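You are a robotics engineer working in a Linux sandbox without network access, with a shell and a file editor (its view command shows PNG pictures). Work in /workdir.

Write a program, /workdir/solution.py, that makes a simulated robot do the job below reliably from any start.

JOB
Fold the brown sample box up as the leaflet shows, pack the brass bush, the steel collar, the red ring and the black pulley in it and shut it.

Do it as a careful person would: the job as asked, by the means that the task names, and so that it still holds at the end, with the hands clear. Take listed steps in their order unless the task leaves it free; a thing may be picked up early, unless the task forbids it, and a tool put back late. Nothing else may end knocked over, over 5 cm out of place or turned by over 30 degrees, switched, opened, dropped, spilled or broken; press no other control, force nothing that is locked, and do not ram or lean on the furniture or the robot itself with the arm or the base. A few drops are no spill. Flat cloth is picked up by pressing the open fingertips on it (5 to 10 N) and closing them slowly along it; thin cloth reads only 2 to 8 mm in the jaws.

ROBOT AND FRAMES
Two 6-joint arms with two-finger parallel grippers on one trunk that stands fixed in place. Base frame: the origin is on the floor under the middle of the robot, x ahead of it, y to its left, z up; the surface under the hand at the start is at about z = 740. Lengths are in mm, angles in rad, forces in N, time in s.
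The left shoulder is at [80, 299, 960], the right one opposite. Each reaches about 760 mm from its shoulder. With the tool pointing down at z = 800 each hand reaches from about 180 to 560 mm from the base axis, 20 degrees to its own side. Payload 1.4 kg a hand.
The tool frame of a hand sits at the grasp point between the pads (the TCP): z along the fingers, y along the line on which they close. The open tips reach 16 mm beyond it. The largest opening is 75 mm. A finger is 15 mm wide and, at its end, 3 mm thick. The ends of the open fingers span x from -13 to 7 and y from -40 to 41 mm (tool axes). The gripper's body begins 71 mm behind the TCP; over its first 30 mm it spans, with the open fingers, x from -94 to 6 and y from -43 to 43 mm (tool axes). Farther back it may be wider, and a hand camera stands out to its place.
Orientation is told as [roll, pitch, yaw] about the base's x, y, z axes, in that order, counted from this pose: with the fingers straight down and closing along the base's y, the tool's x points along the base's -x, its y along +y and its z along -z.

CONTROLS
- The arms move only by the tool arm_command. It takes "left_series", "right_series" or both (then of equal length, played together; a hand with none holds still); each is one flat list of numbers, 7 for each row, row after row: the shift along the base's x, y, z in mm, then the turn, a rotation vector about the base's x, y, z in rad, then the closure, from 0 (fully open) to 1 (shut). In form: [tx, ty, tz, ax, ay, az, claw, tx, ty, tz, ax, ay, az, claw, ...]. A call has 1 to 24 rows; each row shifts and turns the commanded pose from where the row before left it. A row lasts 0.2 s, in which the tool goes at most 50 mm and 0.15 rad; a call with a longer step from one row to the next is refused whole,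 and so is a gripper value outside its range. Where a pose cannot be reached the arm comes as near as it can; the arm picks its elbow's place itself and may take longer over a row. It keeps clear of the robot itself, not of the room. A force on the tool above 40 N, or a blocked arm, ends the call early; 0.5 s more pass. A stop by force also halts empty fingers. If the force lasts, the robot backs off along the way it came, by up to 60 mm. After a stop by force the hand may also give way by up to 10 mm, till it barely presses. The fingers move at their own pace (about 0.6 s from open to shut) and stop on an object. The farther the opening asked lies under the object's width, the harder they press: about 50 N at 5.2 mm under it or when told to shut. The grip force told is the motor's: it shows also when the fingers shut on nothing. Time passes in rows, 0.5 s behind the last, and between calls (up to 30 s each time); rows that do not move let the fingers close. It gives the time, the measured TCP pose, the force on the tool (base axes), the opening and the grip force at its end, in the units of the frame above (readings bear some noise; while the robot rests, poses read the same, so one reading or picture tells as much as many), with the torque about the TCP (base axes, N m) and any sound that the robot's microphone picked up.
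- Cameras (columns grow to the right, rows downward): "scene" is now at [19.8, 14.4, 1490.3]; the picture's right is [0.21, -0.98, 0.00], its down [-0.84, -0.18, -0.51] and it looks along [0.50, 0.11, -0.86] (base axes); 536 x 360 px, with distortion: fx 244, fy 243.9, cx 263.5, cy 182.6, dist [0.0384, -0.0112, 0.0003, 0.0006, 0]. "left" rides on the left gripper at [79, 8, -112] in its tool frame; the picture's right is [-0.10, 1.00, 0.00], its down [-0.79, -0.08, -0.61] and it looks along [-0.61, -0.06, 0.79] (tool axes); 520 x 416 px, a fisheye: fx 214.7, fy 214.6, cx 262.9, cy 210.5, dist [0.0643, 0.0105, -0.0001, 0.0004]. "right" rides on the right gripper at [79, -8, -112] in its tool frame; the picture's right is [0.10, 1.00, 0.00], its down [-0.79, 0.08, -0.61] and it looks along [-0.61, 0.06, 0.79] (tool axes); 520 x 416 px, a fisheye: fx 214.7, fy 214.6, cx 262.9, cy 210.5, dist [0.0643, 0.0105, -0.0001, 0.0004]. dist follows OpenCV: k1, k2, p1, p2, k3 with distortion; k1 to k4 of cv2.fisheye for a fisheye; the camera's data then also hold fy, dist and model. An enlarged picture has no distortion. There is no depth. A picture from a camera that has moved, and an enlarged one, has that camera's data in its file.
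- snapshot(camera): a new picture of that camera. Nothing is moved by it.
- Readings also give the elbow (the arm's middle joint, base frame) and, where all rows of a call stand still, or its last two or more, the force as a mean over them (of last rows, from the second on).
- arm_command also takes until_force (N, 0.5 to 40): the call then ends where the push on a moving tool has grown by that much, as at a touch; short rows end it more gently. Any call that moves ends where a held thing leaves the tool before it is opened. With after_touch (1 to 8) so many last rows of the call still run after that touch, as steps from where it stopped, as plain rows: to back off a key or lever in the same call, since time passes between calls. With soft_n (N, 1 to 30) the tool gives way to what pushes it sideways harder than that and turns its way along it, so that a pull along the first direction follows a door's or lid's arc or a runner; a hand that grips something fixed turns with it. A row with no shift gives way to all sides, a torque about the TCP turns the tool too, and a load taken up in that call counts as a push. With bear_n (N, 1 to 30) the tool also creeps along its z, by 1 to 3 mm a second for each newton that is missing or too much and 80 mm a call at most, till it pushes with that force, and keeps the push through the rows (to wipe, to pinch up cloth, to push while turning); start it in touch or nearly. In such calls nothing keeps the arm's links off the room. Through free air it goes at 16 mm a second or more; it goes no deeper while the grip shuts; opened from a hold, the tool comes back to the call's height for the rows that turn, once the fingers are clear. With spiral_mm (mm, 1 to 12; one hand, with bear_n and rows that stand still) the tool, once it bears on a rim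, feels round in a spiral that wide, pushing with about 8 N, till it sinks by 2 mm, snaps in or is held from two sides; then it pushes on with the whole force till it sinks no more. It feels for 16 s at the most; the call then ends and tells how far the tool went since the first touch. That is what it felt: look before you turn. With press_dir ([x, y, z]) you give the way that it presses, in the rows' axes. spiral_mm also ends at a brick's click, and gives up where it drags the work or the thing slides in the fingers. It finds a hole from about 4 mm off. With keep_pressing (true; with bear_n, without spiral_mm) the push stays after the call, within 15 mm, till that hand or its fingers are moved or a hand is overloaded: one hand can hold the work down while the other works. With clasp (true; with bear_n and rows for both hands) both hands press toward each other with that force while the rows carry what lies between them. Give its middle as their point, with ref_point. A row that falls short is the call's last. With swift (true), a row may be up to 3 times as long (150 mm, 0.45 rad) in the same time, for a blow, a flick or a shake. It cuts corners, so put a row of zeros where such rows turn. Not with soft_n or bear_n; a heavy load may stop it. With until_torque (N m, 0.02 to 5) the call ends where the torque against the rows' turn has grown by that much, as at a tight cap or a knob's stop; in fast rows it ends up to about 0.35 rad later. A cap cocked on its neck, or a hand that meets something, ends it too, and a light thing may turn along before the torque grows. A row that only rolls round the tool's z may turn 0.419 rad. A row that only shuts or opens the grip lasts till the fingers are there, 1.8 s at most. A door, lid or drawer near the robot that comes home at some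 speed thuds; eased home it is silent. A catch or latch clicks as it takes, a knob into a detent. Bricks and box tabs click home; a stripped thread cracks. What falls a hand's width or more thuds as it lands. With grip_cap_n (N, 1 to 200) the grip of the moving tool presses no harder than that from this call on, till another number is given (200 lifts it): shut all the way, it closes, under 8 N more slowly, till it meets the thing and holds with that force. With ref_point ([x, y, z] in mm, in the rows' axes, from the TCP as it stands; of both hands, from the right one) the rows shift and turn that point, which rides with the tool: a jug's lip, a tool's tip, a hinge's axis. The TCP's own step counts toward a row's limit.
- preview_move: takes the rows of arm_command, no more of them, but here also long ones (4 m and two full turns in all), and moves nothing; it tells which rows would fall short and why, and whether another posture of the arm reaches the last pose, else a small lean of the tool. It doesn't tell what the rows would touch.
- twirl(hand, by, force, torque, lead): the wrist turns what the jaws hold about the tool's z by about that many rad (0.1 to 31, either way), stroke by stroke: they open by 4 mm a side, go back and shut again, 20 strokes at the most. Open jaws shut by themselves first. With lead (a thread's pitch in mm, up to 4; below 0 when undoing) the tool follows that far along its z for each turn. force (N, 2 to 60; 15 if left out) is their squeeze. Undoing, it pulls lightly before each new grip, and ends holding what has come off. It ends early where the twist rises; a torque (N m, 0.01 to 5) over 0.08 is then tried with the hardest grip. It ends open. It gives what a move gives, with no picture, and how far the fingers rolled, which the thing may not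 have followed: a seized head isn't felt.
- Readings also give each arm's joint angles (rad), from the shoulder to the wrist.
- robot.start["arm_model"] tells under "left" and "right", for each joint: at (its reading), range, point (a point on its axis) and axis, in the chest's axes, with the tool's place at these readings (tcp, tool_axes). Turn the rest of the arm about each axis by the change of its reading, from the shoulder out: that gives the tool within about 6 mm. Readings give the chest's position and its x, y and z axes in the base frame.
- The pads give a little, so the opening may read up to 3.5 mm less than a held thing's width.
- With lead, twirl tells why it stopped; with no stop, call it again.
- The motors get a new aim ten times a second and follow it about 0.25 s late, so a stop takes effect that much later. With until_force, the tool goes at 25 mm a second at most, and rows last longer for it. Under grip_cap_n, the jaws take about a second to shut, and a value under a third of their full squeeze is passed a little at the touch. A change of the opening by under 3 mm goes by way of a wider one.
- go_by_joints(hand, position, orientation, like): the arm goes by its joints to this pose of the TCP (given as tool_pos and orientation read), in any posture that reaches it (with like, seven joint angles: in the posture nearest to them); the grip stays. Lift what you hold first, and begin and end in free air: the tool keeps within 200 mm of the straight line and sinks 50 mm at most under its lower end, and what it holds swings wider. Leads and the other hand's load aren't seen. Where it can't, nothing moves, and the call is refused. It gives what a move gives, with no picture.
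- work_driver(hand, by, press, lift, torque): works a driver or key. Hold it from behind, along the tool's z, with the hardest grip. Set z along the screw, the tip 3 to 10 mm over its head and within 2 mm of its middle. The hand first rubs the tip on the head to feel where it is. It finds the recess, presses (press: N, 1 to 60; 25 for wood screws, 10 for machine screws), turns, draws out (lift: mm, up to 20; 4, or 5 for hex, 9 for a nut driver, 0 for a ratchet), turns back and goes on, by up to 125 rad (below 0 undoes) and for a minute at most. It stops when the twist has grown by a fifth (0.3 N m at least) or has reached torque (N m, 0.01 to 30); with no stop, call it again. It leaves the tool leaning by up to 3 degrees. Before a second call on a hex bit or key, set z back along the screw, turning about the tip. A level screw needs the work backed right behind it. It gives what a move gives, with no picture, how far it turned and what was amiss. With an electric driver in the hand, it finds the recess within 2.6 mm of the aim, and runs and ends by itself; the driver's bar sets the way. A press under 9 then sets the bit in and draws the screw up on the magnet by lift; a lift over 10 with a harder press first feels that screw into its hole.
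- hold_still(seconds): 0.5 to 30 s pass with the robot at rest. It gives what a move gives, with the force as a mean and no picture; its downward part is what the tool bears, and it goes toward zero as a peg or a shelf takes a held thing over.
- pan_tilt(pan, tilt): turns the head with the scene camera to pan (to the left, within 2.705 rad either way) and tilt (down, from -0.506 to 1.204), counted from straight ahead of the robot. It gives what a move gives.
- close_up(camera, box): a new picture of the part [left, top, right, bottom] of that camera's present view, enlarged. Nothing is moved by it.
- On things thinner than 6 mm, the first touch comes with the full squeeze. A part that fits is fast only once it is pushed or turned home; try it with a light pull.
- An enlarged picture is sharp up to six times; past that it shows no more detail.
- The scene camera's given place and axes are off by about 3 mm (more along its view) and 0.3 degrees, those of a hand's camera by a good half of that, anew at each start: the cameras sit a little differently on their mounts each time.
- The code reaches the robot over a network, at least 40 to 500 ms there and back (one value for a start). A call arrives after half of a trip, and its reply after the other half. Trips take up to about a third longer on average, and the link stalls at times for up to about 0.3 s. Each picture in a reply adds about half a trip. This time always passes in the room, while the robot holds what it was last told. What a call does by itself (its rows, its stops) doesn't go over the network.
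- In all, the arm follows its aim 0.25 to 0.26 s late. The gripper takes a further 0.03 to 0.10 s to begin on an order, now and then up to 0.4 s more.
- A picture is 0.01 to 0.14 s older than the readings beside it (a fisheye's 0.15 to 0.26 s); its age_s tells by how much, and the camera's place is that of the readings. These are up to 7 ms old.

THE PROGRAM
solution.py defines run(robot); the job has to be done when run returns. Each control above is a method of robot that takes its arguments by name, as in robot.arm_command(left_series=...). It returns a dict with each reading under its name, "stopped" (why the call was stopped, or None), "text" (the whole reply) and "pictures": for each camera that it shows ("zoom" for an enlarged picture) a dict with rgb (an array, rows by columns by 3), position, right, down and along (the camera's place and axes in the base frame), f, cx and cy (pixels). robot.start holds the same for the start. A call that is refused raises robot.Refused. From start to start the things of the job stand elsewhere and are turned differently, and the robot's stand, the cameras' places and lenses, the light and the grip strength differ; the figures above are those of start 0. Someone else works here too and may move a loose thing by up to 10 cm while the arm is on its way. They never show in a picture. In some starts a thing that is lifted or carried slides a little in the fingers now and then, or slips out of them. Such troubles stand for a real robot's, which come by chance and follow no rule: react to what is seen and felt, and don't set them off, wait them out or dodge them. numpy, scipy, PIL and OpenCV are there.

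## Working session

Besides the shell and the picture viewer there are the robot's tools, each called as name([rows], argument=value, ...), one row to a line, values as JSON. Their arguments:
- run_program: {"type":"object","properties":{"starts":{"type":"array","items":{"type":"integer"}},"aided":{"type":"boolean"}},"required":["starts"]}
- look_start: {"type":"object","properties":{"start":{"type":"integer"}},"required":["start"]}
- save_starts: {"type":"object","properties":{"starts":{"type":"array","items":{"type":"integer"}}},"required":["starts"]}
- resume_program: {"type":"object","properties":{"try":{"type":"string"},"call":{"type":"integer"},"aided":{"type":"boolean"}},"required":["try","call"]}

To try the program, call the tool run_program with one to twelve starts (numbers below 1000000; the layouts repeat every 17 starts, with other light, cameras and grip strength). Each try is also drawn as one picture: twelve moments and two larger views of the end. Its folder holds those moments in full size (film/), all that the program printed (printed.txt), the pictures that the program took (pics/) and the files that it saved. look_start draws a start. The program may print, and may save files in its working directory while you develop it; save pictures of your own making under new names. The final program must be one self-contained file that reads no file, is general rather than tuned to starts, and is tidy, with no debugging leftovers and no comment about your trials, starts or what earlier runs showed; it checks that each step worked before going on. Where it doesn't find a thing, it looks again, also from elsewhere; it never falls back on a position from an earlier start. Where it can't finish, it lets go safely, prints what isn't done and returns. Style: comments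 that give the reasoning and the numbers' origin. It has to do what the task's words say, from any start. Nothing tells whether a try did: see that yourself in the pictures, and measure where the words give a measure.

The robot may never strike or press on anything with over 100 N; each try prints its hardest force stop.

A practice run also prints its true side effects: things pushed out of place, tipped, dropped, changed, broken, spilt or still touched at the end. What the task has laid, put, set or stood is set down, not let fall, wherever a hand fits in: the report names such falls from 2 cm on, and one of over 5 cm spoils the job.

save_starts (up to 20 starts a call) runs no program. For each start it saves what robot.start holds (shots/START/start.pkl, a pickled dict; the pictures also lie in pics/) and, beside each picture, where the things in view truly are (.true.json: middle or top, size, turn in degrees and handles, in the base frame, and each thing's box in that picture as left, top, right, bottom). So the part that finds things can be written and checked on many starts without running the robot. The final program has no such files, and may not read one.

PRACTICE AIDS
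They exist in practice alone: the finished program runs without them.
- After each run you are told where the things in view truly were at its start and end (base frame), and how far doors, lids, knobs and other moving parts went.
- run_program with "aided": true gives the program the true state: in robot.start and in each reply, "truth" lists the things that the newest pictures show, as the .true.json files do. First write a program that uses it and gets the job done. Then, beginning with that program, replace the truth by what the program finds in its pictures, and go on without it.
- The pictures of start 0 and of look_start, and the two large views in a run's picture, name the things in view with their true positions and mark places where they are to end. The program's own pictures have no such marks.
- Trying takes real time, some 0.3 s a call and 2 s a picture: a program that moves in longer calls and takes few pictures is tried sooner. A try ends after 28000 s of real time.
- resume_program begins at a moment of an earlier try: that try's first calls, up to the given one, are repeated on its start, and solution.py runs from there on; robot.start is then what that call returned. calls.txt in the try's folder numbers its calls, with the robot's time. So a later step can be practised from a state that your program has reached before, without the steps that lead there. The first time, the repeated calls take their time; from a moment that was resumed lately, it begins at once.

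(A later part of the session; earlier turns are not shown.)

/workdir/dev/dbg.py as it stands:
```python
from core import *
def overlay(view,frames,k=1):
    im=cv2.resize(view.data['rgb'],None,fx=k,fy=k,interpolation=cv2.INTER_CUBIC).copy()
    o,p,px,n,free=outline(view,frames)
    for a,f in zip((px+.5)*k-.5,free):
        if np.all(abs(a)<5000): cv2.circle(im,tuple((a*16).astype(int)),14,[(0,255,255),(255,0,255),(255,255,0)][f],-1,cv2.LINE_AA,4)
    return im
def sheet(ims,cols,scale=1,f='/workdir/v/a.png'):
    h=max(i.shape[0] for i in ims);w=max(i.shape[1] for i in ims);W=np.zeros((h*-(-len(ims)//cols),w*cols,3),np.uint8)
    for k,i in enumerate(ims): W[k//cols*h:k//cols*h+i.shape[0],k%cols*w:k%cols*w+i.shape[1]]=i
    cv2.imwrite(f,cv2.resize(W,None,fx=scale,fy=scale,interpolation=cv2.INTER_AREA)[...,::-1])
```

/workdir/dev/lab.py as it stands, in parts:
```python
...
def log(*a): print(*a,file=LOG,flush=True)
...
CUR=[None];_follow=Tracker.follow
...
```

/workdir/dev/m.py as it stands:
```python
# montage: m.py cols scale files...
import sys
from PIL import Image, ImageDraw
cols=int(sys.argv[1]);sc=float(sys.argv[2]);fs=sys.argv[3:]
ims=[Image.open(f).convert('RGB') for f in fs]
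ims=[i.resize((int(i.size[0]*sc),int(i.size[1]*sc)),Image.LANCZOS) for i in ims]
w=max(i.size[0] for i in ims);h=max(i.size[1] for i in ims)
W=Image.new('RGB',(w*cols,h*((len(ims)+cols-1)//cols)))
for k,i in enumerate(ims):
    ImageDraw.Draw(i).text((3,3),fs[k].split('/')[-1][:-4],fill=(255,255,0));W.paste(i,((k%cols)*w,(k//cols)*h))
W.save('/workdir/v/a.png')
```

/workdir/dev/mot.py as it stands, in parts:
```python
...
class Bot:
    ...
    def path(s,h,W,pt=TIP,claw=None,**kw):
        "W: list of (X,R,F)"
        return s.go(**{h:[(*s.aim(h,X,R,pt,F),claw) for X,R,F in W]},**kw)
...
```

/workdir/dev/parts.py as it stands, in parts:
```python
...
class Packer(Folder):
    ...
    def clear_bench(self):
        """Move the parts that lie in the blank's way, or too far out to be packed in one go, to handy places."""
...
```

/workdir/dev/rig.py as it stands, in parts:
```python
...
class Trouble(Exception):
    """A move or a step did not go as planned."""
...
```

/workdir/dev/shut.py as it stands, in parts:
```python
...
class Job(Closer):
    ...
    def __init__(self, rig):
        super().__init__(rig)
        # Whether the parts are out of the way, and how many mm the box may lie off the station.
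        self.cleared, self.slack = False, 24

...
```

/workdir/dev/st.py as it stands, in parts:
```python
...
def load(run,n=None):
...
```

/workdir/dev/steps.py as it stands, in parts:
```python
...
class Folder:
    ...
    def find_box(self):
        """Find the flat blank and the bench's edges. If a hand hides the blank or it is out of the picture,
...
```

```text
truly, at the start (base frame, mm): brown sample box middle [319.0, 78.0, 741.0], turned 155.0 degrees; brass bush middle [469.0, 347.0, 750.0], turned -89.0 degrees; brown sample box inside top [319.0, 76.0, 743.0], turned 155.0 degrees; steel collar middle [480.0, -337.0, 748.0], turned 39.0 degrees; red ring middle [453.0, -105.0, 749.0], turned -9.0 degrees; black pulley middle [241.0, 291.0, 749.0], turned 36.0 degrees; brown sample box right front ear middle [259.0, 220.0, 741.0], turned to -0.0 degrees (shut 90.0, open 0.0); brown sample box front wall middle [362.0, 169.0, 741.0], turned to -0.0 degrees (shut 90.0, open 0.0); brown sample box right side middle [215.0, 127.0, 741.0], turned to 0.0 degrees (shut 90.0, open 0.0); brown sample box wall top middle [374.0, 193.0, 741.0], turned to -0.0 degrees (shut 90.0, open 0.0); brown sample box inner wall middle [386.0, 218.0, 741.0], turned to -0.0 degrees (shut 90.0, open 0.0); brown sample box right back ear middle [172.0, 36.0, 741.0], turned to 0.0 degrees (shut 90.0, open 0.0); brown sample box back wall middle [276.0, -13.0, 741.0], turned to -0.0 degrees (shut 90.0, open 0.0); brown sample box left front ear middle [468.0, 121.0, 741.0], turned to -0.0 degrees (shut 90.0, open 0.0); brown sample box left side middle [424.0, 28.0, 741.0], turned to 0.0 degrees (shut 90.0, open 0.0); brown sample box left back ear middle [381.0, -62.0, 741.0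], turned to 0.0 degrees (shut 90.0, open 0.0)
truly, at the end (base frame, mm): brown sample box wall top middle [406.0, 86.0, 790.0], turned to 79.9 degrees (shut 90.0, open 0.0); brown sample box front wall middle [406.0, 89.0, 766.0], turned to 89.5 degrees (shut 90.0, open 0.0); brown sample box inner wall middle [406.0, 82.0, 767.0], turned to 99.1 degrees (shut 90.0, open 0.0); brown sample box back wall middle [392.0, -63.0, 766.0], turned to 90.5 degrees (shut 90.0, open 0.0); brown sample box right side middle [308.0, 21.0, 766.0], turned to 89.5 degrees (shut 90.0, open 0.0); brown sample box right lid wing middle [312.0, 18.0, 768.0], turned to 87.8 degrees (shut 90.0, open 0.0); brown sample box lid middle [399.0, 8.0, 786.0], turned to 92.2 degrees (shut 90.0, open 0.0); brown sample box left side middle [491.0, 4.0, 766.0], turned to 89.5 degrees (shut 90.0, open 0.0)
truly, parts that move: brown sample box right front ear turns from 90 (shut) to 0 (open) degrees: -0 at the start, -4.8 to 137.6 on the way, 89.6 at the end; brown sample box front wall turns from 90 (shut) to 0 (open) degrees: -0 at the start, -0.2 to 90.9 on the way, 89.5 at the end; brown sample box right side turns from 90 (shut) to 0 (open) degrees: 0 at the start, 0 to 137.9 on the way, 89.5 at the end; brown sample box wall top turns from 90 (shut) to 0 (open) degrees: -0 at the start, -0.1 to 97.4 on the way, 79.9 at the end; brown sample box inner wall turns from 90 (shut) to 0 (open) degrees: -0 at the start, -0 to 109.3 on the way, 99.1 at the end; brown sample box right back ear turns from 90 (shut) to 0 (open) degrees: 0 at the start, -5 to 136.1 on the way, 90.5 at the end; brown sample box back wall turns from 90 (shut) to 0 (open) degrees: -0 at the start, -1.8 to 90.5 on the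 way, 90.5 at the end; brown sample box left front ear turns from 90 (shut) to 0 (open) degrees: -0 at the start, -6.4 to 137.5 on the way, 89.6 at the end
The box is folded, packed and shut.

start 225: the program ran to its end; ended at 1215 s after 754 calls; force stops 1, the hardest at 40 N; side effects: none; picture: runs/095_start225/film.png
truly, at the start (base frame, mm): brown sample box middle [420.0, 141.0, 741.0], turned 160.0 degrees; brass bush middle [537.0, 473.0, 750.0], turned -142.0 degrees; brown sample box inside top [419.0, 139.0, 743.0], turned 160.0 degrees; steel collar middle [467.0, -186.0, 748.0], turned 2.0 degrees; red ring middle [365.0, -230.0, 749.0], turned 121.0 degrees; black pulley middle [430.0, 438.0, 749.0], turned -95.0 degrees; brown sample box right lid wing middle [254.0, -11.0, 741.0], turned to 0.0 degrees (shut 90.0, open 0.0); brown sample box right front ear middle [346.0, 276.0, 741.0], turned to -0.0 degrees (shut 90.0, open 0.0); brown sample box lid middle [354.0, -44.0, 741.0], turned to 0.0 degrees (shut 90.0, open 0.0); brown sample box lid flap middle [323.0, -130.0, 741.0], turned to 0.0 degrees (shut 90.0, open 0.0); brown sample box right side middle [311.0, 180.0, 741.0], turned to 0.0 degrees (shut 90.0, open 0.0); brown sample box right back ear middle [277.0, 85.0, 741.0], turned to 0.0 degrees (shut 90.0, open 0.0); brown sample box front wall middle [454.0, 236.0, 741.0], turned to -0.0 degrees (shut 90.0, open 0.0); brown sample box back wall middle [386.0, 46.0, 741.0], turned to -0.0 degrees (shut 90.0, open 0.0); brown sample box wall top middle [463.0, 261.0, 741.0], turned to -0.0 degrees (shut 90.0, open 0.0); brown sample box inner wall middle [472.0, 287.0, 741.0], turned to 0.0 degrees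 (shut 90.0, open 0.0)
truly, at the end (base frame, mm): brown sample box inside top [395.0, 9.0, 743.0], turned 177.0 degrees; brown sample box wall top middle [400.0, 84.0, 790.0], turned to 80.1 degrees (shut 90.0, open 0.0); brown sample box front wall middle [400.0, 88.0, 766.0], turned to 89.5 degrees (shut 90.0, open 0.0); brown sample box inner wall middle [399.0, 81.0, 767.0], turned to 98.9 degrees (shut 90.0, open 0.0); brown sample box back wall middle [390.0, -65.0, 766.0], turned to 90.5 degrees (shut 90.0, open 0.0); brown sample box right side middle [304.0, 17.0, 766.0], turned to 89.6 degrees (shut 90.0, open 0.0); brown sample box right lid wing middle [307.0, 14.0, 768.0], turned to 87.8 degrees (shut 90.0, open 0.0); brown sample box lid middle [395.0, 6.0, 786.0], turned to 92.1 degrees (shut 90.0, open 0.0); brown sample box left side middle [487.0, 5.0, 766.0], turned to 89.6 degrees (shut 90.0, open 0.0); box leaflet middle [688.0, 137.0, 873.0], turned -89.0 degrees
truly, parts that move: brown sample box right lid wing turns from 90 (shut) to 0 (open) degrees: 0 at the start, 0 to 136.3 on the way, 87.8 at the end; brown sample box right front ear turns from 90 (shut) to 0 (open) degrees: -0 at the start, -6.4 to 137.3 on the way, 89.6 at the end; brown sample box lid turns from 90 (shut) to 0 (open) degrees: 0 at the start, -1.9 to 92.1 on the way, 92.1 at the end; brown sample box lid flap turns from 90 (shut) to 0 (open) degrees: 0 at the start, 0 to 139.9 on the way, 88.2 at the end; brown sample box right side turns from 90 (shut) to 0 (open) degrees: 0 at the start, 0 to 139 on the way, 89.6 at the end; brown sample box right back ear turns from 90 (shut) to 0 (open) degrees: 0 at the start, -6.6 to 135.4 on the way, 92.2 at the end; brown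 sample box front wall turns from 90 (shut) to 0 (open) degrees: -0 at the start, -0.6 to 92.1 on the way, 89.5 at the end; brown sample box back wall turns from 90 (shut) to 0 (open) degrees: -0 at the start, -3 to 90.6 on the way, 90.5 at the end
The box is folded, packed and shut.

start 226: the program ran to its end; ended at 1211 s after 669 calls; force stops 0; side effects: none; picture: runs/095_start226/film.png
truly, at the start (base frame, mm): brown sample box middle [451.0, -155.0, 741.0], turned -14.0 degrees; brass bush middle [575.0, 259.0, 750.0], turned 77.0 degrees; brown sample box inside top [452.0, -153.0, 743.0], turned -14.0 degrees; steel collar middle [345.0, -394.0, 748.0], turned -113.0 degrees; red ring middle [648.0, -283.0, 749.0], turned -94.0 degrees; black pulley middle [490.0, 239.0, 749.0], turned 95.0 degrees; brown sample box left side middle [339.0, -127.0, 741.0], turned to 0.0 degrees (shut 90.0, open 0.0); brown sample box left front ear middle [314.0, -227.0, 741.0], turned to -0.0 degrees (shut 90.0, open 0.0); brown sample box left back ear middle [363.0, -30.0, 741.0], turned to 0.0 degrees (shut 90.0, open 0.0); brown sample box front wall middle [427.0, -253.0, 741.0], turned to -0.0 degrees (shut 90.0, open 0.0); brown sample box wall top middle [420.0, -279.0, 741.0], turned to -0.0 degrees (shut 90.0, open 0.0); brown sample box inner wall middle [414.0, -306.0, 741.0], turned to 0.0 degrees (shut 90.0, open 0.0); brown sample box back wall middle [476.0, -57.0, 741.0], turned to -0.0 degrees (shut 90.0, open 0.0); brown sample box left lid wing middle [397.0, 64.0, 741.0], turned to 0.0 degrees (shut 90.0, open 0.0); brown sample box right side middle [563.0, -183.0, 741.0], turned to 0.0 degrees (shut 90.0, open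 0.0); brown sample box right front ear middle [539.0, -282.0, 741.0], turned to -0.0 degrees (shut 90.0, open 0.0)
truly, at the end (base frame, mm): brown sample box middle [384.0, -2.0, 741.0], turned 2.0 degrees; brown sample box inside top [384.0, 0.0, 743.0], turned 2.0 degrees; brown sample box wall top middle [386.0, -75.0, 790.0], turned to 80.1 degrees (shut 90.0, open 0.0); brown sample box front wall middle [387.0, -78.0, 766.0], turned to 89.5 degrees (shut 90.0, open 0.0); brown sample box inner wall middle [386.0, -71.0, 767.0], turned to 98.9 degrees (shut 90.0, open 0.0); brown sample box left back ear middle [317.0, 69.0, 766.0], turned to 90.0 degrees (shut 90.0, open 0.0); brown sample box back wall middle [381.0, 75.0, 766.0], turned to 90.5 degrees (shut 90.0, open 0.0); brown sample box left side middle [292.0, -5.0, 766.0], turned to 89.5 degrees (shut 90.0, open 0.0); brown sample box left lid wing middle [296.0, -2.0, 768.0], turned to 87.8 degrees (shut 90.0, open 0.0); brown sample box lid middle [384.0, 3.0, 786.0], turned to 92.2 degrees (shut 90.0, open 0.0); brown sample box right lid wing middle [472.0, 4.0, 768.0], turned to 87.8 degrees (shut 90.0, open 0.0); brown sample box right side middle [476.0, 2.0, 766.0], turned to 89.5 degrees (shut 90.0, open 0.0)
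truly, parts that move: brown sample box left side turns from 90 (shut) to 0 (open) degrees: 0 at the start, 0 to 137.9 on the way, 89.5 at the end; brown sample box left front ear turns from 90 (shut) to 0 (open) degrees: -0 at the start, -4.7 to 137.1 on the way, 89.6 at the end; brown sample box left back ear turns from 90 (shut) to 0 (open) degrees: 0 at the start, -4.9 to 135.8 on the way, 90 at the end; brown sample box front wall turns from 90 (shut) to 0 (open) degrees: -0 at the start, -0.3 to 89.9 on the way, 89.5 at the end; brown sample box wall top turns from 90 (shut) to 0 (open) degrees: -0 at the start, -0.2 to 98 on the way, 80.1 at the end; brown sample box inner wall turns from 90 (shut) to 0 (open) degrees: 0 at the start, 0 to 107.9 on the way, 98.9 at the end; brown sample box back wall turns from 90 (shut) to 0 (open) degrees: -0 at the start, -2.4 to 90.5 on the way, 90.5 at the end; brown sample box left lid wing turns from 90 (shut) to 0 (open) degrees: 0 at the start, 0 to 139.5 on the way, 87.8 at the end
The box is folded, packed and shut.

start 227: the program ran to its end; ended at 1205 s after 716 calls; force stops 0; side effects: none; picture: runs/095_start227/film.png
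truly, at the start (base frame, mm): brown sample box middle [472.0, -99.0, 741.0], turned 176.0 degrees; brass bush middle [430.0, 256.0, 750.0], turned 109.0 degrees; brown sample box inside top [472.0, -101.0, 743.0], turned 176.0 degrees; steel collar middle [669.0, -344.0, 748.0], turned -65.0 degrees; red ring middle [498.0, -455.0, 749.0], turned 100.0 degrees; black pulley middle [582.0, 360.0, 749.0], turned 106.0 degrees; brown sample box right back ear middle [349.0, -190.0, 741.0], turned to 0.0 degrees (shut 90.0, open 0.0); brown sample box right front ear middle [365.0, 12.0, 741.0], turned to -0.0 degrees (shut 90.0, open 0.0); brown sample box right side middle [356.0, -90.0, 741.0], turned to 0.0 degrees (shut 90.0, open 0.0); brown sample box right lid wing middle [351.0, -290.0, 741.0], turned to 0.0 degrees (shut 90.0, open 0.0); brown sample box inner wall middle [484.0, 56.0, 741.0], turned to 0.0 degrees (shut 90.0, open 0.0); brown sample box back wall middle [464.0, -200.0, 741.0], turned to -0.0 degrees (shut 90.0, open 0.0); brown sample box wall top middle [482.0, 29.0, 741.0], turned to -0.0 degrees (shut 90.0, open 0.0); brown sample box front wall middle [480.0, 1.0, 741.0], turned to -0.0 degrees (shut 90.0, open 0.0); brown sample box lid middle [457.0, -295.0, 741.0], turned to 0.0 degrees (shut 90.0, open 0.0); brown sample box lid flap middle [450.0, -385.0, 741.0], turned to 0.0 degrees (shut 90.0, open 0.0)
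truly, at the end (base frame, mm): brown sample box inside top [393.0, 11.0, 743.0], turned -180.0 degrees; brown sample box wall top middle [393.0, 86.0, 790.0], turned to 78.8 degrees (shut 90.0, open 0.0); brown sample box front wall middle [393.0, 90.0, 766.0], turned to 89.5 degrees (shut 90.0, open 0.0); brown sample box inner wall middle [393.0, 82.0, 767.0], turned to 100.2 degrees (shut 90.0, open 0.0); brown sample box back wall middle [394.0, -64.0, 766.0], turned to 90.4 degrees (shut 90.0, open 0.0); brown sample box right side middle [302.0, 12.0, 766.0], turned to 89.5 degrees (shut 90.0, open 0.0); brown sample box right lid wing middle [306.0, 10.0, 768.0], turned to 87.8 degrees (shut 90.0, open 0.0); brown sample box lid middle [393.0, 8.0, 786.0], turned to 92.2 degrees (shut 90.0, open 0.0); brown sample box left side middle [485.0, 14.0, 766.0], turned to 89.5 degrees (shut 90.0, open 0.0)
truly, parts that move: brown sample box right back ear turns from 90 (shut) to 0 (open) degrees: 0 at the start, -4.9 to 135.5 on the way, 90.7 at the end; brown sample box right front ear turns from 90 (shut) to 0 (open) degrees: -0 at the start, -4.7 to 137.4 on the way, 89.8 at the end; brown sample box right side turns from 90 (shut) to 0 (open) degrees: 0 at the start, 0 to 137.9 on the way, 89.5 at the end; brown sample box right lid wing turns from 90 (shut) to 0 (open) degrees: 0 at the start, 0 to 140.3 on the way, 87.8 at the end; brown sample box inner wall turns from 90 (shut) to 0 (open) degrees: 0 at the start, 0 to 108 on the way, 100.2 at the end; brown sample box back wall turns from 90 (shut) to 0 (open) degrees: -0 at the start, -1.6 to 90.5 on the way, 90.4 at the end; brown sample box wall top turns from 90 (shut) to 0 (open) degrees: -0 at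 the start, -0.1 to 96.4 on the way, 78.8 at the end; brown sample box front wall turns from 90 (shut) to 0 (open) degrees: -0 at the start, -0.1 to 92.6 on the way, 89.5 at the end
The box is folded, packed and shut.

start 228: the program ran to its end; ended at 1103 s after 670 calls; force stops 0; side effects: none; picture: runs/095_start228/film.png
truly, at the start (base frame, mm): brown sample box middle [399.0, -6.0, 741.0], turned 162.0 degrees; brass bush middle [635.0, 208.0, 750.0], turned -150.0 degrees; brown sample box inside top [399.0, -8.0, 743.0], turned 162.0 degrees; steel collar middle [315.0, -366.0, 748.0], turned -100.0 degrees; red ring middle [278.0, -453.0, 749.0], turned -47.0 degrees; black pulley middle [450.0, 275.0, 749.0], turned 121.0 degrees; brown sample box lid middle [339.0, -193.0, 741.0], turned to 0.0 degrees (shut 90.0, open 0.0); brown sample box right lid wing middle [238.0, -164.0, 741.0], turned to 0.0 degrees (shut 90.0, open 0.0); brown sample box right side middle [289.0, 29.0, 741.0], turned to 0.0 degrees (shut 90.0, open 0.0); brown sample box back wall middle [368.0, -102.0, 741.0], turned to -0.0 degrees (shut 90.0, open 0.0); brown sample box right back ear middle [259.0, -66.0, 741.0], turned to 0.0 degrees (shut 90.0, open 0.0); brown sample box right front ear middle [320.0, 127.0, 741.0], turned to -0.0 degrees (shut 90.0, open 0.0); brown sample box lid flap middle [312.0, -280.0, 741.0], turned to 0.0 degrees (shut 90.0, open 0.0); brown sample box left lid wing middle [439.0, -228.0, 741.0], turned to 0.0 degrees (shut 90.0, open 0.0); brown sample box front wall middle [430.0, 90.0, 741.0], turned to -0.0 degrees (shut 90.0, open 0.0); brown sample box left back ear middle [479.0, -137.0, 741.0], turned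 to 0.0 degrees (shut 90.0, open 0.0)
truly, at the end (base frame, mm): brown sample box wall top middle [414.0, 89.0, 790.0], turned to 79.2 degrees (shut 90.0, open 0.0); brown sample box front wall middle [414.0, 92.0, 766.0], turned to 89.5 degrees (shut 90.0, open 0.0); brown sample box inner wall middle [413.0, 85.0, 767.0], turned to 99.8 degrees (shut 90.0, open 0.0); brown sample box back wall middle [399.0, -60.0, 766.0], turned to 90.4 degrees (shut 90.0, open 0.0); brown sample box right side middle [315.0, 24.0, 766.0], turned to 89.5 degrees (shut 90.0, open 0.0); brown sample box right lid wing middle [319.0, 22.0, 768.0], turned to 87.8 degrees (shut 90.0, open 0.0); brown sample box lid middle [406.0, 11.0, 786.0], turned to 92.2 degrees (shut 90.0, open 0.0); brown sample box left side middle [498.0, 7.0, 766.0], turned to 89.5 degrees (shut 90.0, open 0.0)
truly, parts that move: brown sample box lid turns from 90 (shut) to 0 (open) degrees: 0 at the start, -1.8 to 92.2 on the way, 92.2 at the end; brown sample box right lid wing turns from 90 (shut) to 0 (open) degrees: 0 at the start, 0 to 139.5 on the way, 87.8 at the end; brown sample box right side turns from 90 (shut) to 0 (open) degrees: 0 at the start, 0 to 137.1 on the way, 89.5 at the end; brown sample box back wall turns from 90 (shut) to 0 (open) degrees: -0 at the start, -2 to 90.5 on the way, 90.4 at the end; brown sample box right back ear turns from 90 (shut) to 0 (open) degrees: 0 at the start, -3.7 to 135.9 on the way, 90.1 at the end; brown sample box right front ear turns from 90 (shut) to 0 (open) degrees: -0 at the start, -3.5 to 138.2 on the way, 89.6 at the end; brown sample box lid flap turns from 90 (shut) to 0 (open) degrees: 0 at the start, 0 to 138.8 on the way, 88.1 at the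 end; brown sample box left lid wing turns from 90 (shut) to 0 (open) degrees: 0 at the start, 0 to 138.9 on the way, 87.8 at the end
The box is folded, packed and shut.

start 229: the program ran to its end; ended at 1066 s after 638 calls; force stops 0; side effects: none; picture: runs/095_start229/film.png
truly, at the start (base frame, mm): brown sample box middle [317.0, 218.0, 741.0], turned 179.0 degrees; brass bush middle [292.0, 491.0, 750.0], turned -33.0 degrees; brown sample box inside top [317.0, 217.0, 743.0], turned 179.0 degrees; steel collar middle [443.0, -172.0, 748.0], turned -105.0 degrees; red ring middle [325.0, -188.0, 749.0], turned -96.0 degrees; black pulley middle [549.0, 380.0, 749.0], turned -53.0 degrees; brown sample box lid middle [312.0, 22.0, 741.0], turned to 0.0 degrees (shut 90.0, open 0.0); brown sample box right lid wing middle [207.0, 22.0, 741.0], turned to 0.0 degrees (shut 90.0, open 0.0); brown sample box front wall middle [319.0, 319.0, 741.0], turned to -0.0 degrees (shut 90.0, open 0.0); brown sample box wall top middle [320.0, 346.0, 741.0], turned to -0.0 degrees (shut 90.0, open 0.0); brown sample box right front ear middle [204.0, 323.0, 741.0], turned to -0.0 degrees (shut 90.0, open 0.0); brown sample box lid flap middle [310.0, -69.0, 741.0], turned to 0.0 degrees (shut 90.0, open 0.0); brown sample box right side middle [201.0, 221.0, 741.0], turned to 0.0 degrees (shut 90.0, open 0.0); brown sample box back wall middle [314.0, 118.0, 741.0], turned to -0.0 degrees (shut 90.0, open 0.0); brown sample box inner wall middle [320.0, 373.0, 741.0], turned to 0.0 degrees (shut 90.0, open 0.0); brown sample box right back ear middle [199.0, 121.0, 741.0], turned to 0.0 degrees (shut 90.0, open 0.0)
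truly, at the end (base frame, mm): brown sample box inside top [390.0, 3.0, 743.0], turned 178.0 degrees; brown sample box wall top middle [393.0, 78.0, 790.0], turned to 79.4 degrees (shut 90.0, open 0.0); brown sample box front wall middle [393.0, 81.0, 766.0], turned to 89.5 degrees (shut 90.0, open 0.0); brown sample box inner wall middle [392.0, 74.0, 767.0], turned to 99.6 degrees (shut 90.0, open 0.0); brown sample box back wall middle [387.0, -72.0, 766.0], turned to 90.4 degrees (shut 90.0, open 0.0); brown sample box right side middle [298.0, 8.0, 766.0], turned to 89.5 degrees (shut 90.0, open 0.0); brown sample box right lid wing middle [302.0, 5.0, 768.0], turned to 87.8 degrees (shut 90.0, open 0.0); brown sample box lid middle [390.0, 0.0, 786.0], turned to 92.2 degrees (shut 90.0, open 0.0); brown sample box left side middle [482.0, 1.0, 766.0], turned to 89.5 degrees (shut 90.0, open 0.0); box leaflet middle [714.0, 170.0, 873.0], turned -90.0 degrees
truly, parts that move: brown sample box lid turns from 90 (shut) to 0 (open) degrees: 0 at the start, -1.9 to 92.2 on the way, 92.2 at the end; brown sample box right lid wing turns from 90 (shut) to 0 (open) degrees: 0 at the start, 0 to 139 on the way, 87.8 at the end; brown sample box front wall turns from 90 (shut) to 0 (open) degrees: -0 at the start, -0.7 to 91.9 on the way, 89.5 at the end; brown sample box wall top turns from 90 (shut) to 0 (open) degrees: -0 at the start, -0.1 to 97.1 on the way, 79.4 at the end; brown sample box right front ear turns from 90 (shut) to 0 (open) degrees: -0 at the start, -4.1 to 137.5 on the way, 89.6 at the end; brown sample box lid flap turns from 90 (shut) to 0 (open) degrees: 0 at the start, 0 to 139.6 on the way, 88.1 at the end; brown sample box right side turns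 from 90 (shut) to 0 (open) degrees: 0 at the start, 0 to 137.4 on the way, 89.5 at the end; brown sample box back wall turns from 90 (shut) to 0 (open) degrees: -0 at the start, -1.5 to 90.5 on the way, 90.4 at the end
The box is folded, packed and shut.

start 230: the program ran to its end; ended at 825 s after 452 calls; force stops 0; side effects: none; picture: runs/095_start230/film.png
truly, at the start (base frame, mm): brown sample box middle [445.0, 135.0, 741.0], turned 178.0 degrees; brass bush middle [498.0, 405.0, 750.0], turned -80.0 degrees; brown sample box inside top [445.0, 133.0, 743.0], turned 178.0 degrees; steel collar middle [605.0, -277.0, 748.0], turned -62.0 degrees; red ring middle [363.0, -305.0, 749.0], turned 108.0 degrees; black pulley middle [575.0, 349.0, 749.0], turned -104.0 degrees; brown sample box right lid wing middle [334.0, -62.0, 741.0], turned to 0.0 degrees (shut 90.0, open 0.0); brown sample box right back ear middle [327.0, 38.0, 741.0], turned to 0.0 degrees (shut 90.0, open 0.0); brown sample box right side middle [329.0, 138.0, 741.0], turned to 0.0 degrees (shut 90.0, open 0.0); brown sample box lid middle [440.0, -61.0, 741.0], turned to 0.0 degrees (shut 90.0, open 0.0); brown sample box right front ear middle [332.0, 240.0, 741.0], turned to -0.0 degrees (shut 90.0, open 0.0); brown sample box lid flap middle [437.0, -152.0, 741.0], turned to 0.0 degrees (shut 90.0, open 0.0); brown sample box back wall middle [442.0, 34.0, 741.0], turned to -0.0 degrees (shut 90.0, open 0.0); brown sample box front wall middle [448.0, 235.0, 741.0], turned to -0.0 degrees (shut 90.0, open 0.0); brown sample box wall top middle [448.0, 263.0, 741.0], turned to -0.0 degrees (shut 90.0, open 0.0); brown sample box inner wall middle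 [449.0, 290.0, 741.0], turned to 0.0 degrees (shut 90.0, open 0.0)
truly, at the end (base frame, mm): brown sample box middle [445.0, 135.0, 741.0], turned 178.0 degrees; brass bush middle [498.0, 405.0, 750.0], turned -80.0 degrees; brown sample box inside top [445.0, 133.0, 743.0], turned 178.0 degrees; steel collar middle [456.0, -352.0, 748.0], turned -73.0 degrees; red ring middle [373.0, -339.0, 749.0], turned 101.0 degrees; black pulley middle [610.0, 409.0, 749.0], turned -103.0 degrees; brown sample box right front ear middle [332.0, 240.0, 741.0], turned to -0.0 degrees (shut 90.0, open 0.0); brown sample box inner wall middle [449.0, 290.0, 741.0], turned to 0.0 degrees (shut 90.0, open 0.0); brown sample box wall top middle [448.0, 263.0, 741.0], turned to -0.0 degrees (shut 90.0, open 0.0); brown sample box front wall middle [448.0, 235.0, 741.0], turned to -0.0 degrees (shut 90.0, open 0.0); brown sample box right side middle [329.0, 138.0, 741.0], turned to 0.0 degrees (shut 90.0, open 0.0); brown sample box lid flap middle [437.0, -152.0, 741.0], turned to 0.0 degrees (shut 90.0, open 0.0); brown sample box right lid wing middle [334.0, -62.0, 741.0], turned to 0.0 degrees (shut 90.0, open 0.0); brown sample box right back ear middle [327.0, 38.0, 741.0], turned to 0.0 degrees (shut 90.0, open 0.0); brown sample box left front ear middle [563.0, 234.0, 741.0], turned to -0.0 degrees (shut 90.0, open 0.0); brown sample box lid middle [440.0, -61.0, 741.0], turned to 0.0 degrees (shut 90.0, open 0.0)
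truly, parts that move: brown sample box right lid wing turns from 90 (shut) to 0 (open) degrees: 0 at the start, 0 to 0 on the way, 0 at the end; brown sample box right back ear turns from 90 (shut) to 0 (open) degrees: 0 at the start, 0 to 0 on the way, 0 at the end; brown sample box right side turns from 90 (shut) to 0 (open) degrees: 0 at the start, 0 to 0 on the way, 0 at the end; brown sample box lid turns from 90 (shut) to 0 (open) degrees: 0 at the start, 0 to 0 on the way, 0 at the end; brown sample box right front ear turns from 90 (shut) to 0 (open) degrees: -0 at the start, -0 to -0 on the way, -0 at the end; brown sample box lid flap turns from 90 (shut) to 0 (open) degrees: 0 at the start, 0 to 0 on the way, 0 at the end; brown sample box back wall turns from 90 (shut) to 0 (open) degrees: -0 at the start, -0 to -0 on the way, -0 at the end; brown sample box front wall turns from 90 (shut) to 0 (open) degrees: -0 at the start, -0 to -0 on the way, -0 at the end
Stopped (the parts cannot be cleared out of the way). Not done: raising the sides, turning the ears in, rolling the front wall in, raising the wings and the flap, raising the back wall, packing the parts, shutting the lid.

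start 231: the program ran to its end; ended at 1239 s after 667 calls; force stops 0; side effects: none; picture: runs/095_start231/film.png
truly, at the start (base frame, mm): brown sample box middle [325.0, 171.0, 741.0], turned 160.0 degrees; brass bush middle [602.0, 380.0, 750.0], turned 170.0 degrees; brown sample box inside top [324.0, 169.0, 743.0], turned 160.0 degrees; steel collar middle [348.0, -210.0, 748.0], turned -79.0 degrees; red ring middle [425.0, -268.0, 749.0], turned -60.0 degrees; black pulley middle [412.0, 460.0, 749.0], turned 145.0 degrees; brown sample box lid middle [257.0, -14.0, 741.0], turned to 0.0 degrees (shut 90.0, open 0.0); brown sample box front wall middle [359.0, 265.0, 741.0], turned to -0.0 degrees (shut 90.0, open 0.0); brown sample box right front ear middle [252.0, 307.0, 741.0], turned to -0.0 degrees (shut 90.0, open 0.0); brown sample box lid flap middle [226.0, -99.0, 741.0], turned to 0.0 degrees (shut 90.0, open 0.0); brown sample box left lid wing middle [355.0, -53.0, 741.0], turned to 0.0 degrees (shut 90.0, open 0.0); brown sample box wall top middle [369.0, 291.0, 741.0], turned to -0.0 degrees (shut 90.0, open 0.0); brown sample box right side middle [216.0, 211.0, 741.0], turned to 0.0 degrees (shut 90.0, open 0.0); brown sample box inner wall middle [378.0, 316.0, 741.0], turned to 0.0 degrees (shut 90.0, open 0.0); brown sample box back wall middle [290.0, 76.0, 741.0], turned to -0.0 degrees (shut 90.0, open 0.0); brown sample box right lid wing middle [157.0, 20.0, 741.0], turned to 0.0 degrees (shut 90.0, open 0.0)
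truly, at the end (base frame, mm): brown sample box inside top [407.0, 16.0, 743.0], turned 176.0 degrees; brown sample box wall top middle [413.0, 91.0, 790.0], turned to 79.4 degrees (shut 90.0, open 0.0); brown sample box front wall middle [413.0, 94.0, 766.0], turned to 89.5 degrees (shut 90.0, open 0.0); brown sample box inner wall middle [413.0, 87.0, 767.0], turned to 99.6 degrees (shut 90.0, open 0.0); brown sample box back wall middle [401.0, -58.0, 766.0], turned to 90.5 degrees (shut 90.0, open 0.0); brown sample box right side middle [316.0, 25.0, 766.0], turned to 89.5 degrees (shut 90.0, open 0.0); brown sample box right lid wing middle [319.0, 22.0, 768.0], turned to 87.8 degrees (shut 90.0, open 0.0); brown sample box lid middle [407.0, 13.0, 786.0], turned to 92.2 degrees (shut 90.0, open 0.0); brown sample box left side middle [499.0, 11.0, 766.0], turned to 89.5 degrees (shut 90.0, open 0.0); box leaflet middle [646.0, 102.0, 873.0], turned -92.0 degrees; stores carton middle [733.0, -362.0, 787.0], turned -87.0 degrees
truly, parts that move: brown sample box lid turns from 90 (shut) to 0 (open) degrees: 0 at the start, -1.8 to 92.2 on the way, 92.2 at the end; brown sample box front wall turns from 90 (shut) to 0 (open) degrees: -0 at the start, -0.3 to 91.9 on the way, 89.5 at the end; brown sample box right front ear turns from 90 (shut) to 0 (open) degrees: -0 at the start, -5.3 to 137.4 on the way, 89.6 at the end; brown sample box lid flap turns from 90 (shut) to 0 (open) degrees: 0 at the start, 0 to 138.9 on the way, 88.2 at the end; brown sample box left lid wing turns from 90 (shut) to 0 (open) degrees: 0 at the start, 0 to 140.1 on the way, 87.8 at the end; brown sample box wall top turns from 90 (shut) to 0 (open) degrees: -0 at the start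, -0.2 to 95.8 on the way, 79.4 at the end; brown sample box right side turns from 90 (shut) to 0 (open) degrees: 0 at the start, 0 to 138.2 on the way, 89.5 at the end; brown sample box inner wall turns from 90 (shut) to 0 (open) degrees: 0 at the start, 0 to 109.8 on the way, 99.6 at the end
The box is folded, packed and shut.

start 232: the program ran to its end; ended at 1316 s after 709 calls; force stops 1, the hardest at 40 N; side effects: none; picture: runs/095_start232/film.png
truly, at the start (base frame, mm): brown sample box middle [439.0, -64.0, 741.0], turned 21.0 degrees; brass bush middle [475.0, 361.0, 750.0], turned -2.0 degrees; brown sample box inside top [438.0, -62.0, 743.0], turned 21.0 degrees; steel collar middle [533.0, -351.0, 748.0], turned -146.0 degrees; red ring middle [325.0, -337.0, 749.0], turned 52.0 degrees; black pulley middle [552.0, 215.0, 749.0], turned -129.0 degrees; brown sample box left side middle [331.0, -105.0, 741.0], turned to 0.0 degrees (shut 90.0, open 0.0); brown sample box left front ear middle [367.0, -201.0, 741.0], turned to -0.0 degrees (shut 90.0, open 0.0); brown sample box left lid wing middle [270.0, 86.0, 741.0], turned to 0.0 degrees (shut 90.0, open 0.0); brown sample box lid middle [370.0, 120.0, 741.0], turned to 0.0 degrees (shut 90.0, open 0.0); brown sample box lid flap middle [338.0, 205.0, 741.0], turned to 0.0 degrees (shut 90.0, open 0.0); brown sample box left back ear middle [296.0, -11.0, 741.0], turned to 0.0 degrees (shut 90.0, open 0.0); brown sample box back wall middle [404.0, 30.0, 741.0], turned to -0.0 degrees (shut 90.0, open 0.0); brown sample box front wall middle [474.0, -158.0, 741.0], turned to -0.0 degrees (shut 90.0, open 0.0); brown sample box right lid wing middle [467.0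, 160.0, 741.0], turned to 0.0 degrees (shut 90.0, open 0.0); brown sample box wall top middle [484.0, -184.0, 741.0], turned to -0.0 degrees (shut 90.0, open 0.0)
truly, at the end (base frame, mm): brown sample box middle [397.0, -12.0, 741.0], turned 5.0 degrees; brown sample box wall top middle [404.0, -86.0, 790.0], turned to 80.3 degrees (shut 90.0, open 0.0); brown sample box front wall middle [404.0, -89.0, 766.0], turned to 89.5 degrees (shut 90.0, open 0.0); brown sample box inner wall middle [404.0, -82.0, 767.0], turned to 98.8 degrees (shut 90.0, open 0.0); brown sample box left back ear middle [326.0, 54.0, 766.0], turned to 91.3 degrees (shut 90.0, open 0.0); brown sample box back wall middle [390.0, 64.0, 766.0], turned to 90.5 degrees (shut 90.0, open 0.0); brown sample box left side middle [306.0, -21.0, 766.0], turned to 89.5 degrees (shut 90.0, open 0.0); brown sample box left lid wing middle [310.0, -18.0, 768.0], turned to 87.8 degrees (shut 90.0, open 0.0); brown sample box lid middle [397.0, -8.0, 786.0], turned to 92.1 degrees (shut 90.0, open 0.0); brown sample box right side middle [489.0, -4.0, 766.0], turned to 89.5 degrees (shut 90.0, open 0.0)
truly, parts that move: brown sample box left side turns from 90 (shut) to 0 (open) degrees: 0 at the start, 0 to 137.8 on the way, 89.5 at the end; brown sample box left front ear turns from 90 (shut) to 0 (open) degrees: -0 at the start, -4.6 to 137.8 on the way, 89.6 at the end; brown sample box left lid wing turns from 90 (shut) to 0 (open) degrees: 0 at the start, 0 to 139.2 on the way, 87.8 at the end; brown sample box lid turns from 90 (shut) to 0 (open) degrees: 0 at the start, -1.7 to 92.1 on the way, 92.1 at the end; brown sample box lid flap turns from 90 (shut) to 0 (open) degrees: 0 at the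 start, 0 to 139.5 on the way, 88.2 at the end; brown sample box left back ear turns from 90 (shut) to 0 (open) degrees: 0 at the start, -4.7 to 136.5 on the way, 91.3 at the end; brown sample box back wall turns from 90 (shut) to 0 (open) degrees: -0 at the start, -2.5 to 90.6 on the way, 90.5 at the end; brown sample box front wall turns from 90 (shut) to 0 (open) degrees: -0 at the start, -0.3 to 90.9 on the way, 89.5 at the end
The box is folded, packed and shut.
```

View /workdir/runs/095_start230/film.png

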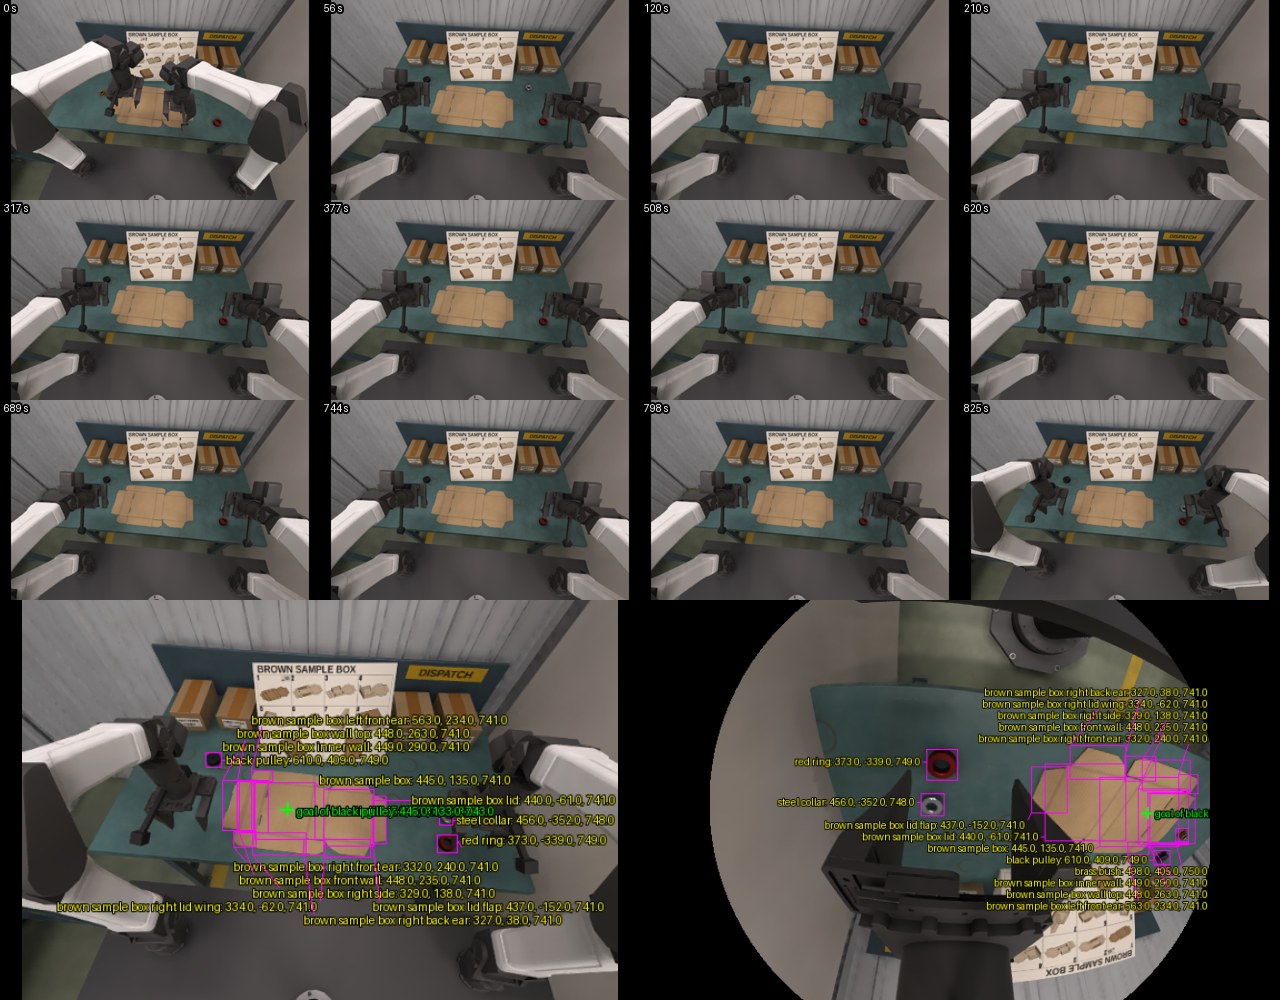

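View /workdir/runs/095_start232/film.png

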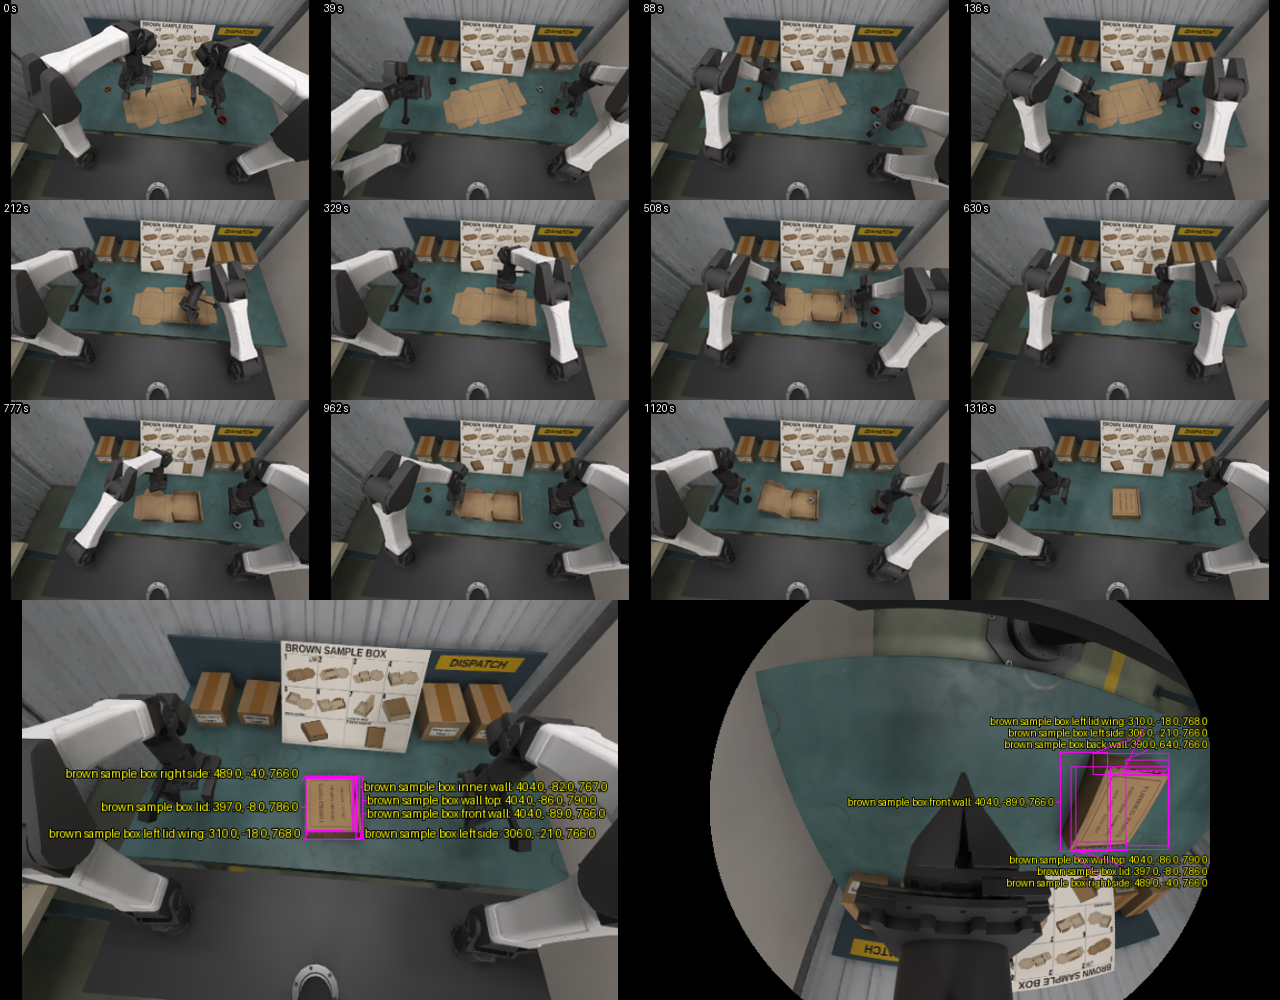

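```bash
cd /workdir; ls runs/095_start230/pics | grep png | head -60 | tr '\n' ' '; head -c 600 runs/095_start230/pics/$(ls runs/095_start230/pics | grep json | head -1)
```

```text
000_left.png 000_right.png 000_scene.png 001_scene.png 002_left.png 003_right.png 006_scene.png 007_left.png 010_right.png 030_right.png 033_left.png 036_left.png 044_scene.png 045_left.png 047_right.png 068_right.png 071_left.png 079_scene.png 080_left.png 082_left.png 090_scene.png 091_left.png 093_left.png 101_scene.png 102_left.png 104_left.png 112_scene.png 113_left.png 115_left.png 122_scene.png 123_left.png 125_left.png 127_left.png 134_scene.png 135_left.png 137_left.png 144_scene.png 145_left.png 148_scene.png 149_left.png 150_right.png 152_scene.png 153_left.png 154_right.png 156_left.png 158_left.png 165_scene.png 166_left.png 168_left.png 170_left.png 177_scene.png 178_left.png 180_left.png 187_scene.png 188_left.png 190_left.png 197_scene.png 198_left.png 200_left.png 207_scene.png {"position": [213.0, 169.8, 1109.6], "right": [0.1012, 0.9948, 0.0046], "down": [0.7855, -0.0827, 0.6133], "along": [0.6106, -0.0584, -0.7898], "f": 214.7, "cx": 262.9, "cy": 210.5, "fy": 214.6, "dist": [0.0643, 0.0105, -0.0001, 0.0004], "model": "fisheye", "age_s": 0.217}
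```

```bash
cd /workdir; P=runs/095_start230/pics; python3 dev/m.py 3 0.8 $P/068_right.png $P/071_left.png $P/080_left.png $P/082_left.png $P/093_left.png $P/104_left.png $P/125_left.png $P/127_left.png $P/158_left.png; sed -n 68,105p runs/095_start230/calls.txt | awk '{printf "%s:%s:%s ",$1,$2,substr($4,1,4)}'; for n in 071 082 093 104 125 127 158; do python3 -c "
import json;d=json.load(open('$P/${n}_left.json'));print($((10#$n)),d['position'],d['along'])"; done
```

```text
68:113.9:arm_ 69:115.9:arm_ 70:119.6:arm_ 71:120.1:snap 72:121.1:snap 73:125.1:arm_ 74:125.7:snap 75:127.3:arm_ 76:128.6:arm_ 77:131.3:arm_ 78:133.3:arm_ 79:137.0:arm_ 80:137.6:snap 81:138.6:snap 82:142.5:arm_ 83:143.0:snap 84:144.7:arm_ 85:146.0:arm_ 86:148.7:arm_ 87:150.7:arm_ 88:154.4:arm_ 89:154.9:snap 90:156.0:snap 91:159.8:arm_ 92:160.3:snap 93:162.0:arm_ 94:163.4:arm_ 95:166.1:arm_ 96:168.0:arm_ 97:171.8:arm_ 98:172.3:snap 99:173.3:snap 100:177.1:arm_ 101:177.6:snap 102:180.2:arm_ 103:180.7:snap 104:182.2:arm_ 105:183.3:arm_ 71 [463.3, 382.4, 831.3] [0.9583, 0.1176, -0.2602]
82 [464.6, 381.8, 828.2] [0.9587, 0.1094, -0.2628]
93 [464.2, 383.9, 829.9] [0.9583, 0.1095, -0.2642]
104 [461.8, 381.7, 827.8] [0.958, 0.1144, -0.2631]
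125 [463.2, 383.0, 829.1] [0.9578, 0.1149, -0.2633]
127 [508.3, 467.7, 824.1] [0.8975, -0.3693, -0.2408]
158 [505.9, 468.1, 822.8] [0.8976, -0.3729, -0.235]
```

View /workdir/v/a.png

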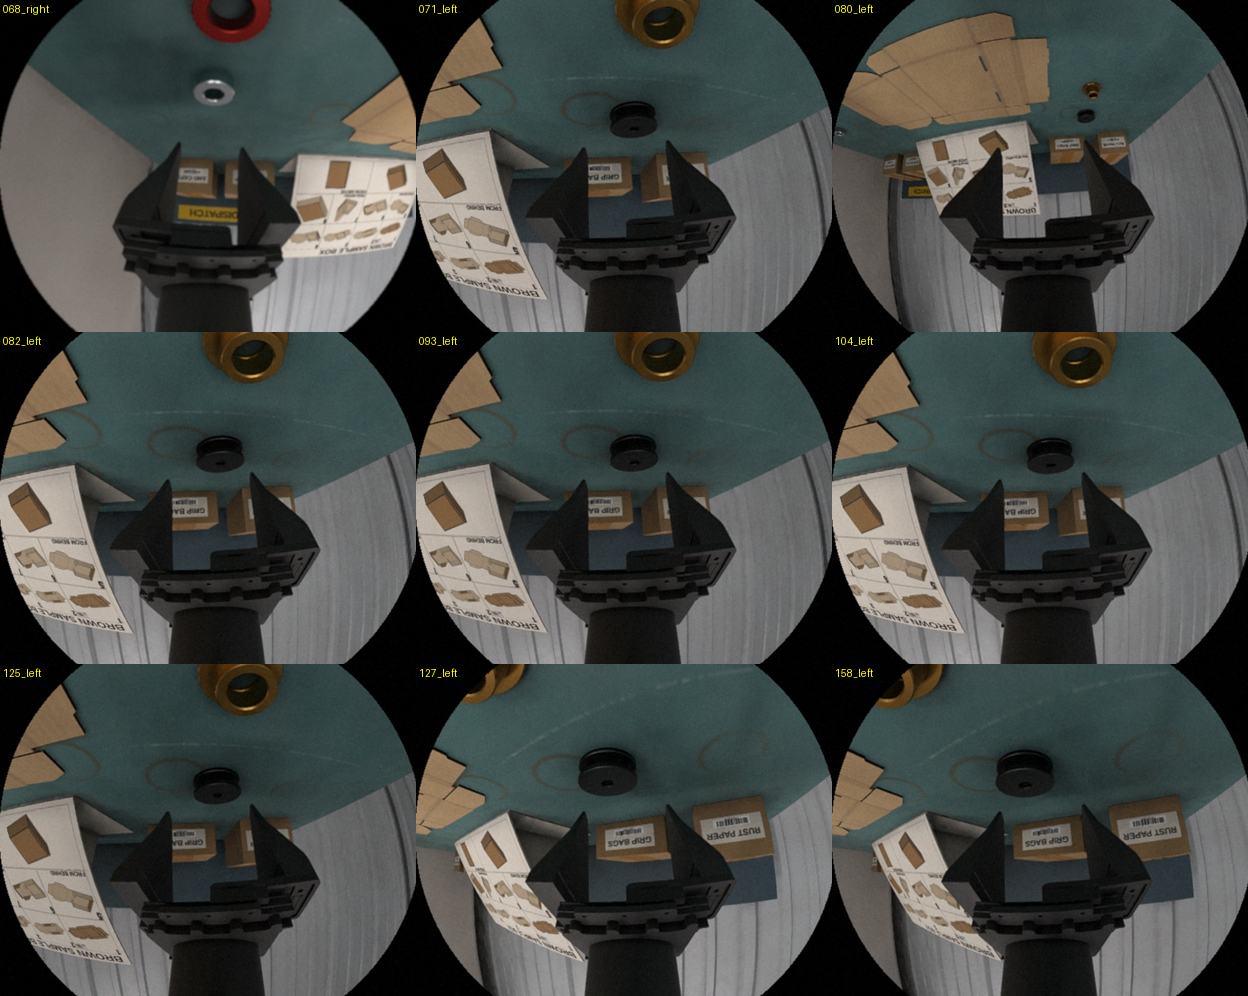

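```bash
cd /workdir; cat > solution.py <<'E'
import sys
sys.path.insert(0,'/workdir/dev')
from lab import *
from shut import *
import lab
def _t(t,*a):
    Exception.__init__(t,*a)
    if CUR[0]: log('  ??',CUR[0].n,a[0][:160],' '.join(f'{f.name}:{f.lineno}' for f in traceback.extract_stack()[-5:-1]))
Trouble.__init__=_t
@guarded
def run(g,j):
    j.find_box()
    j.clear_bench()
E
```

```text
(no output)
```

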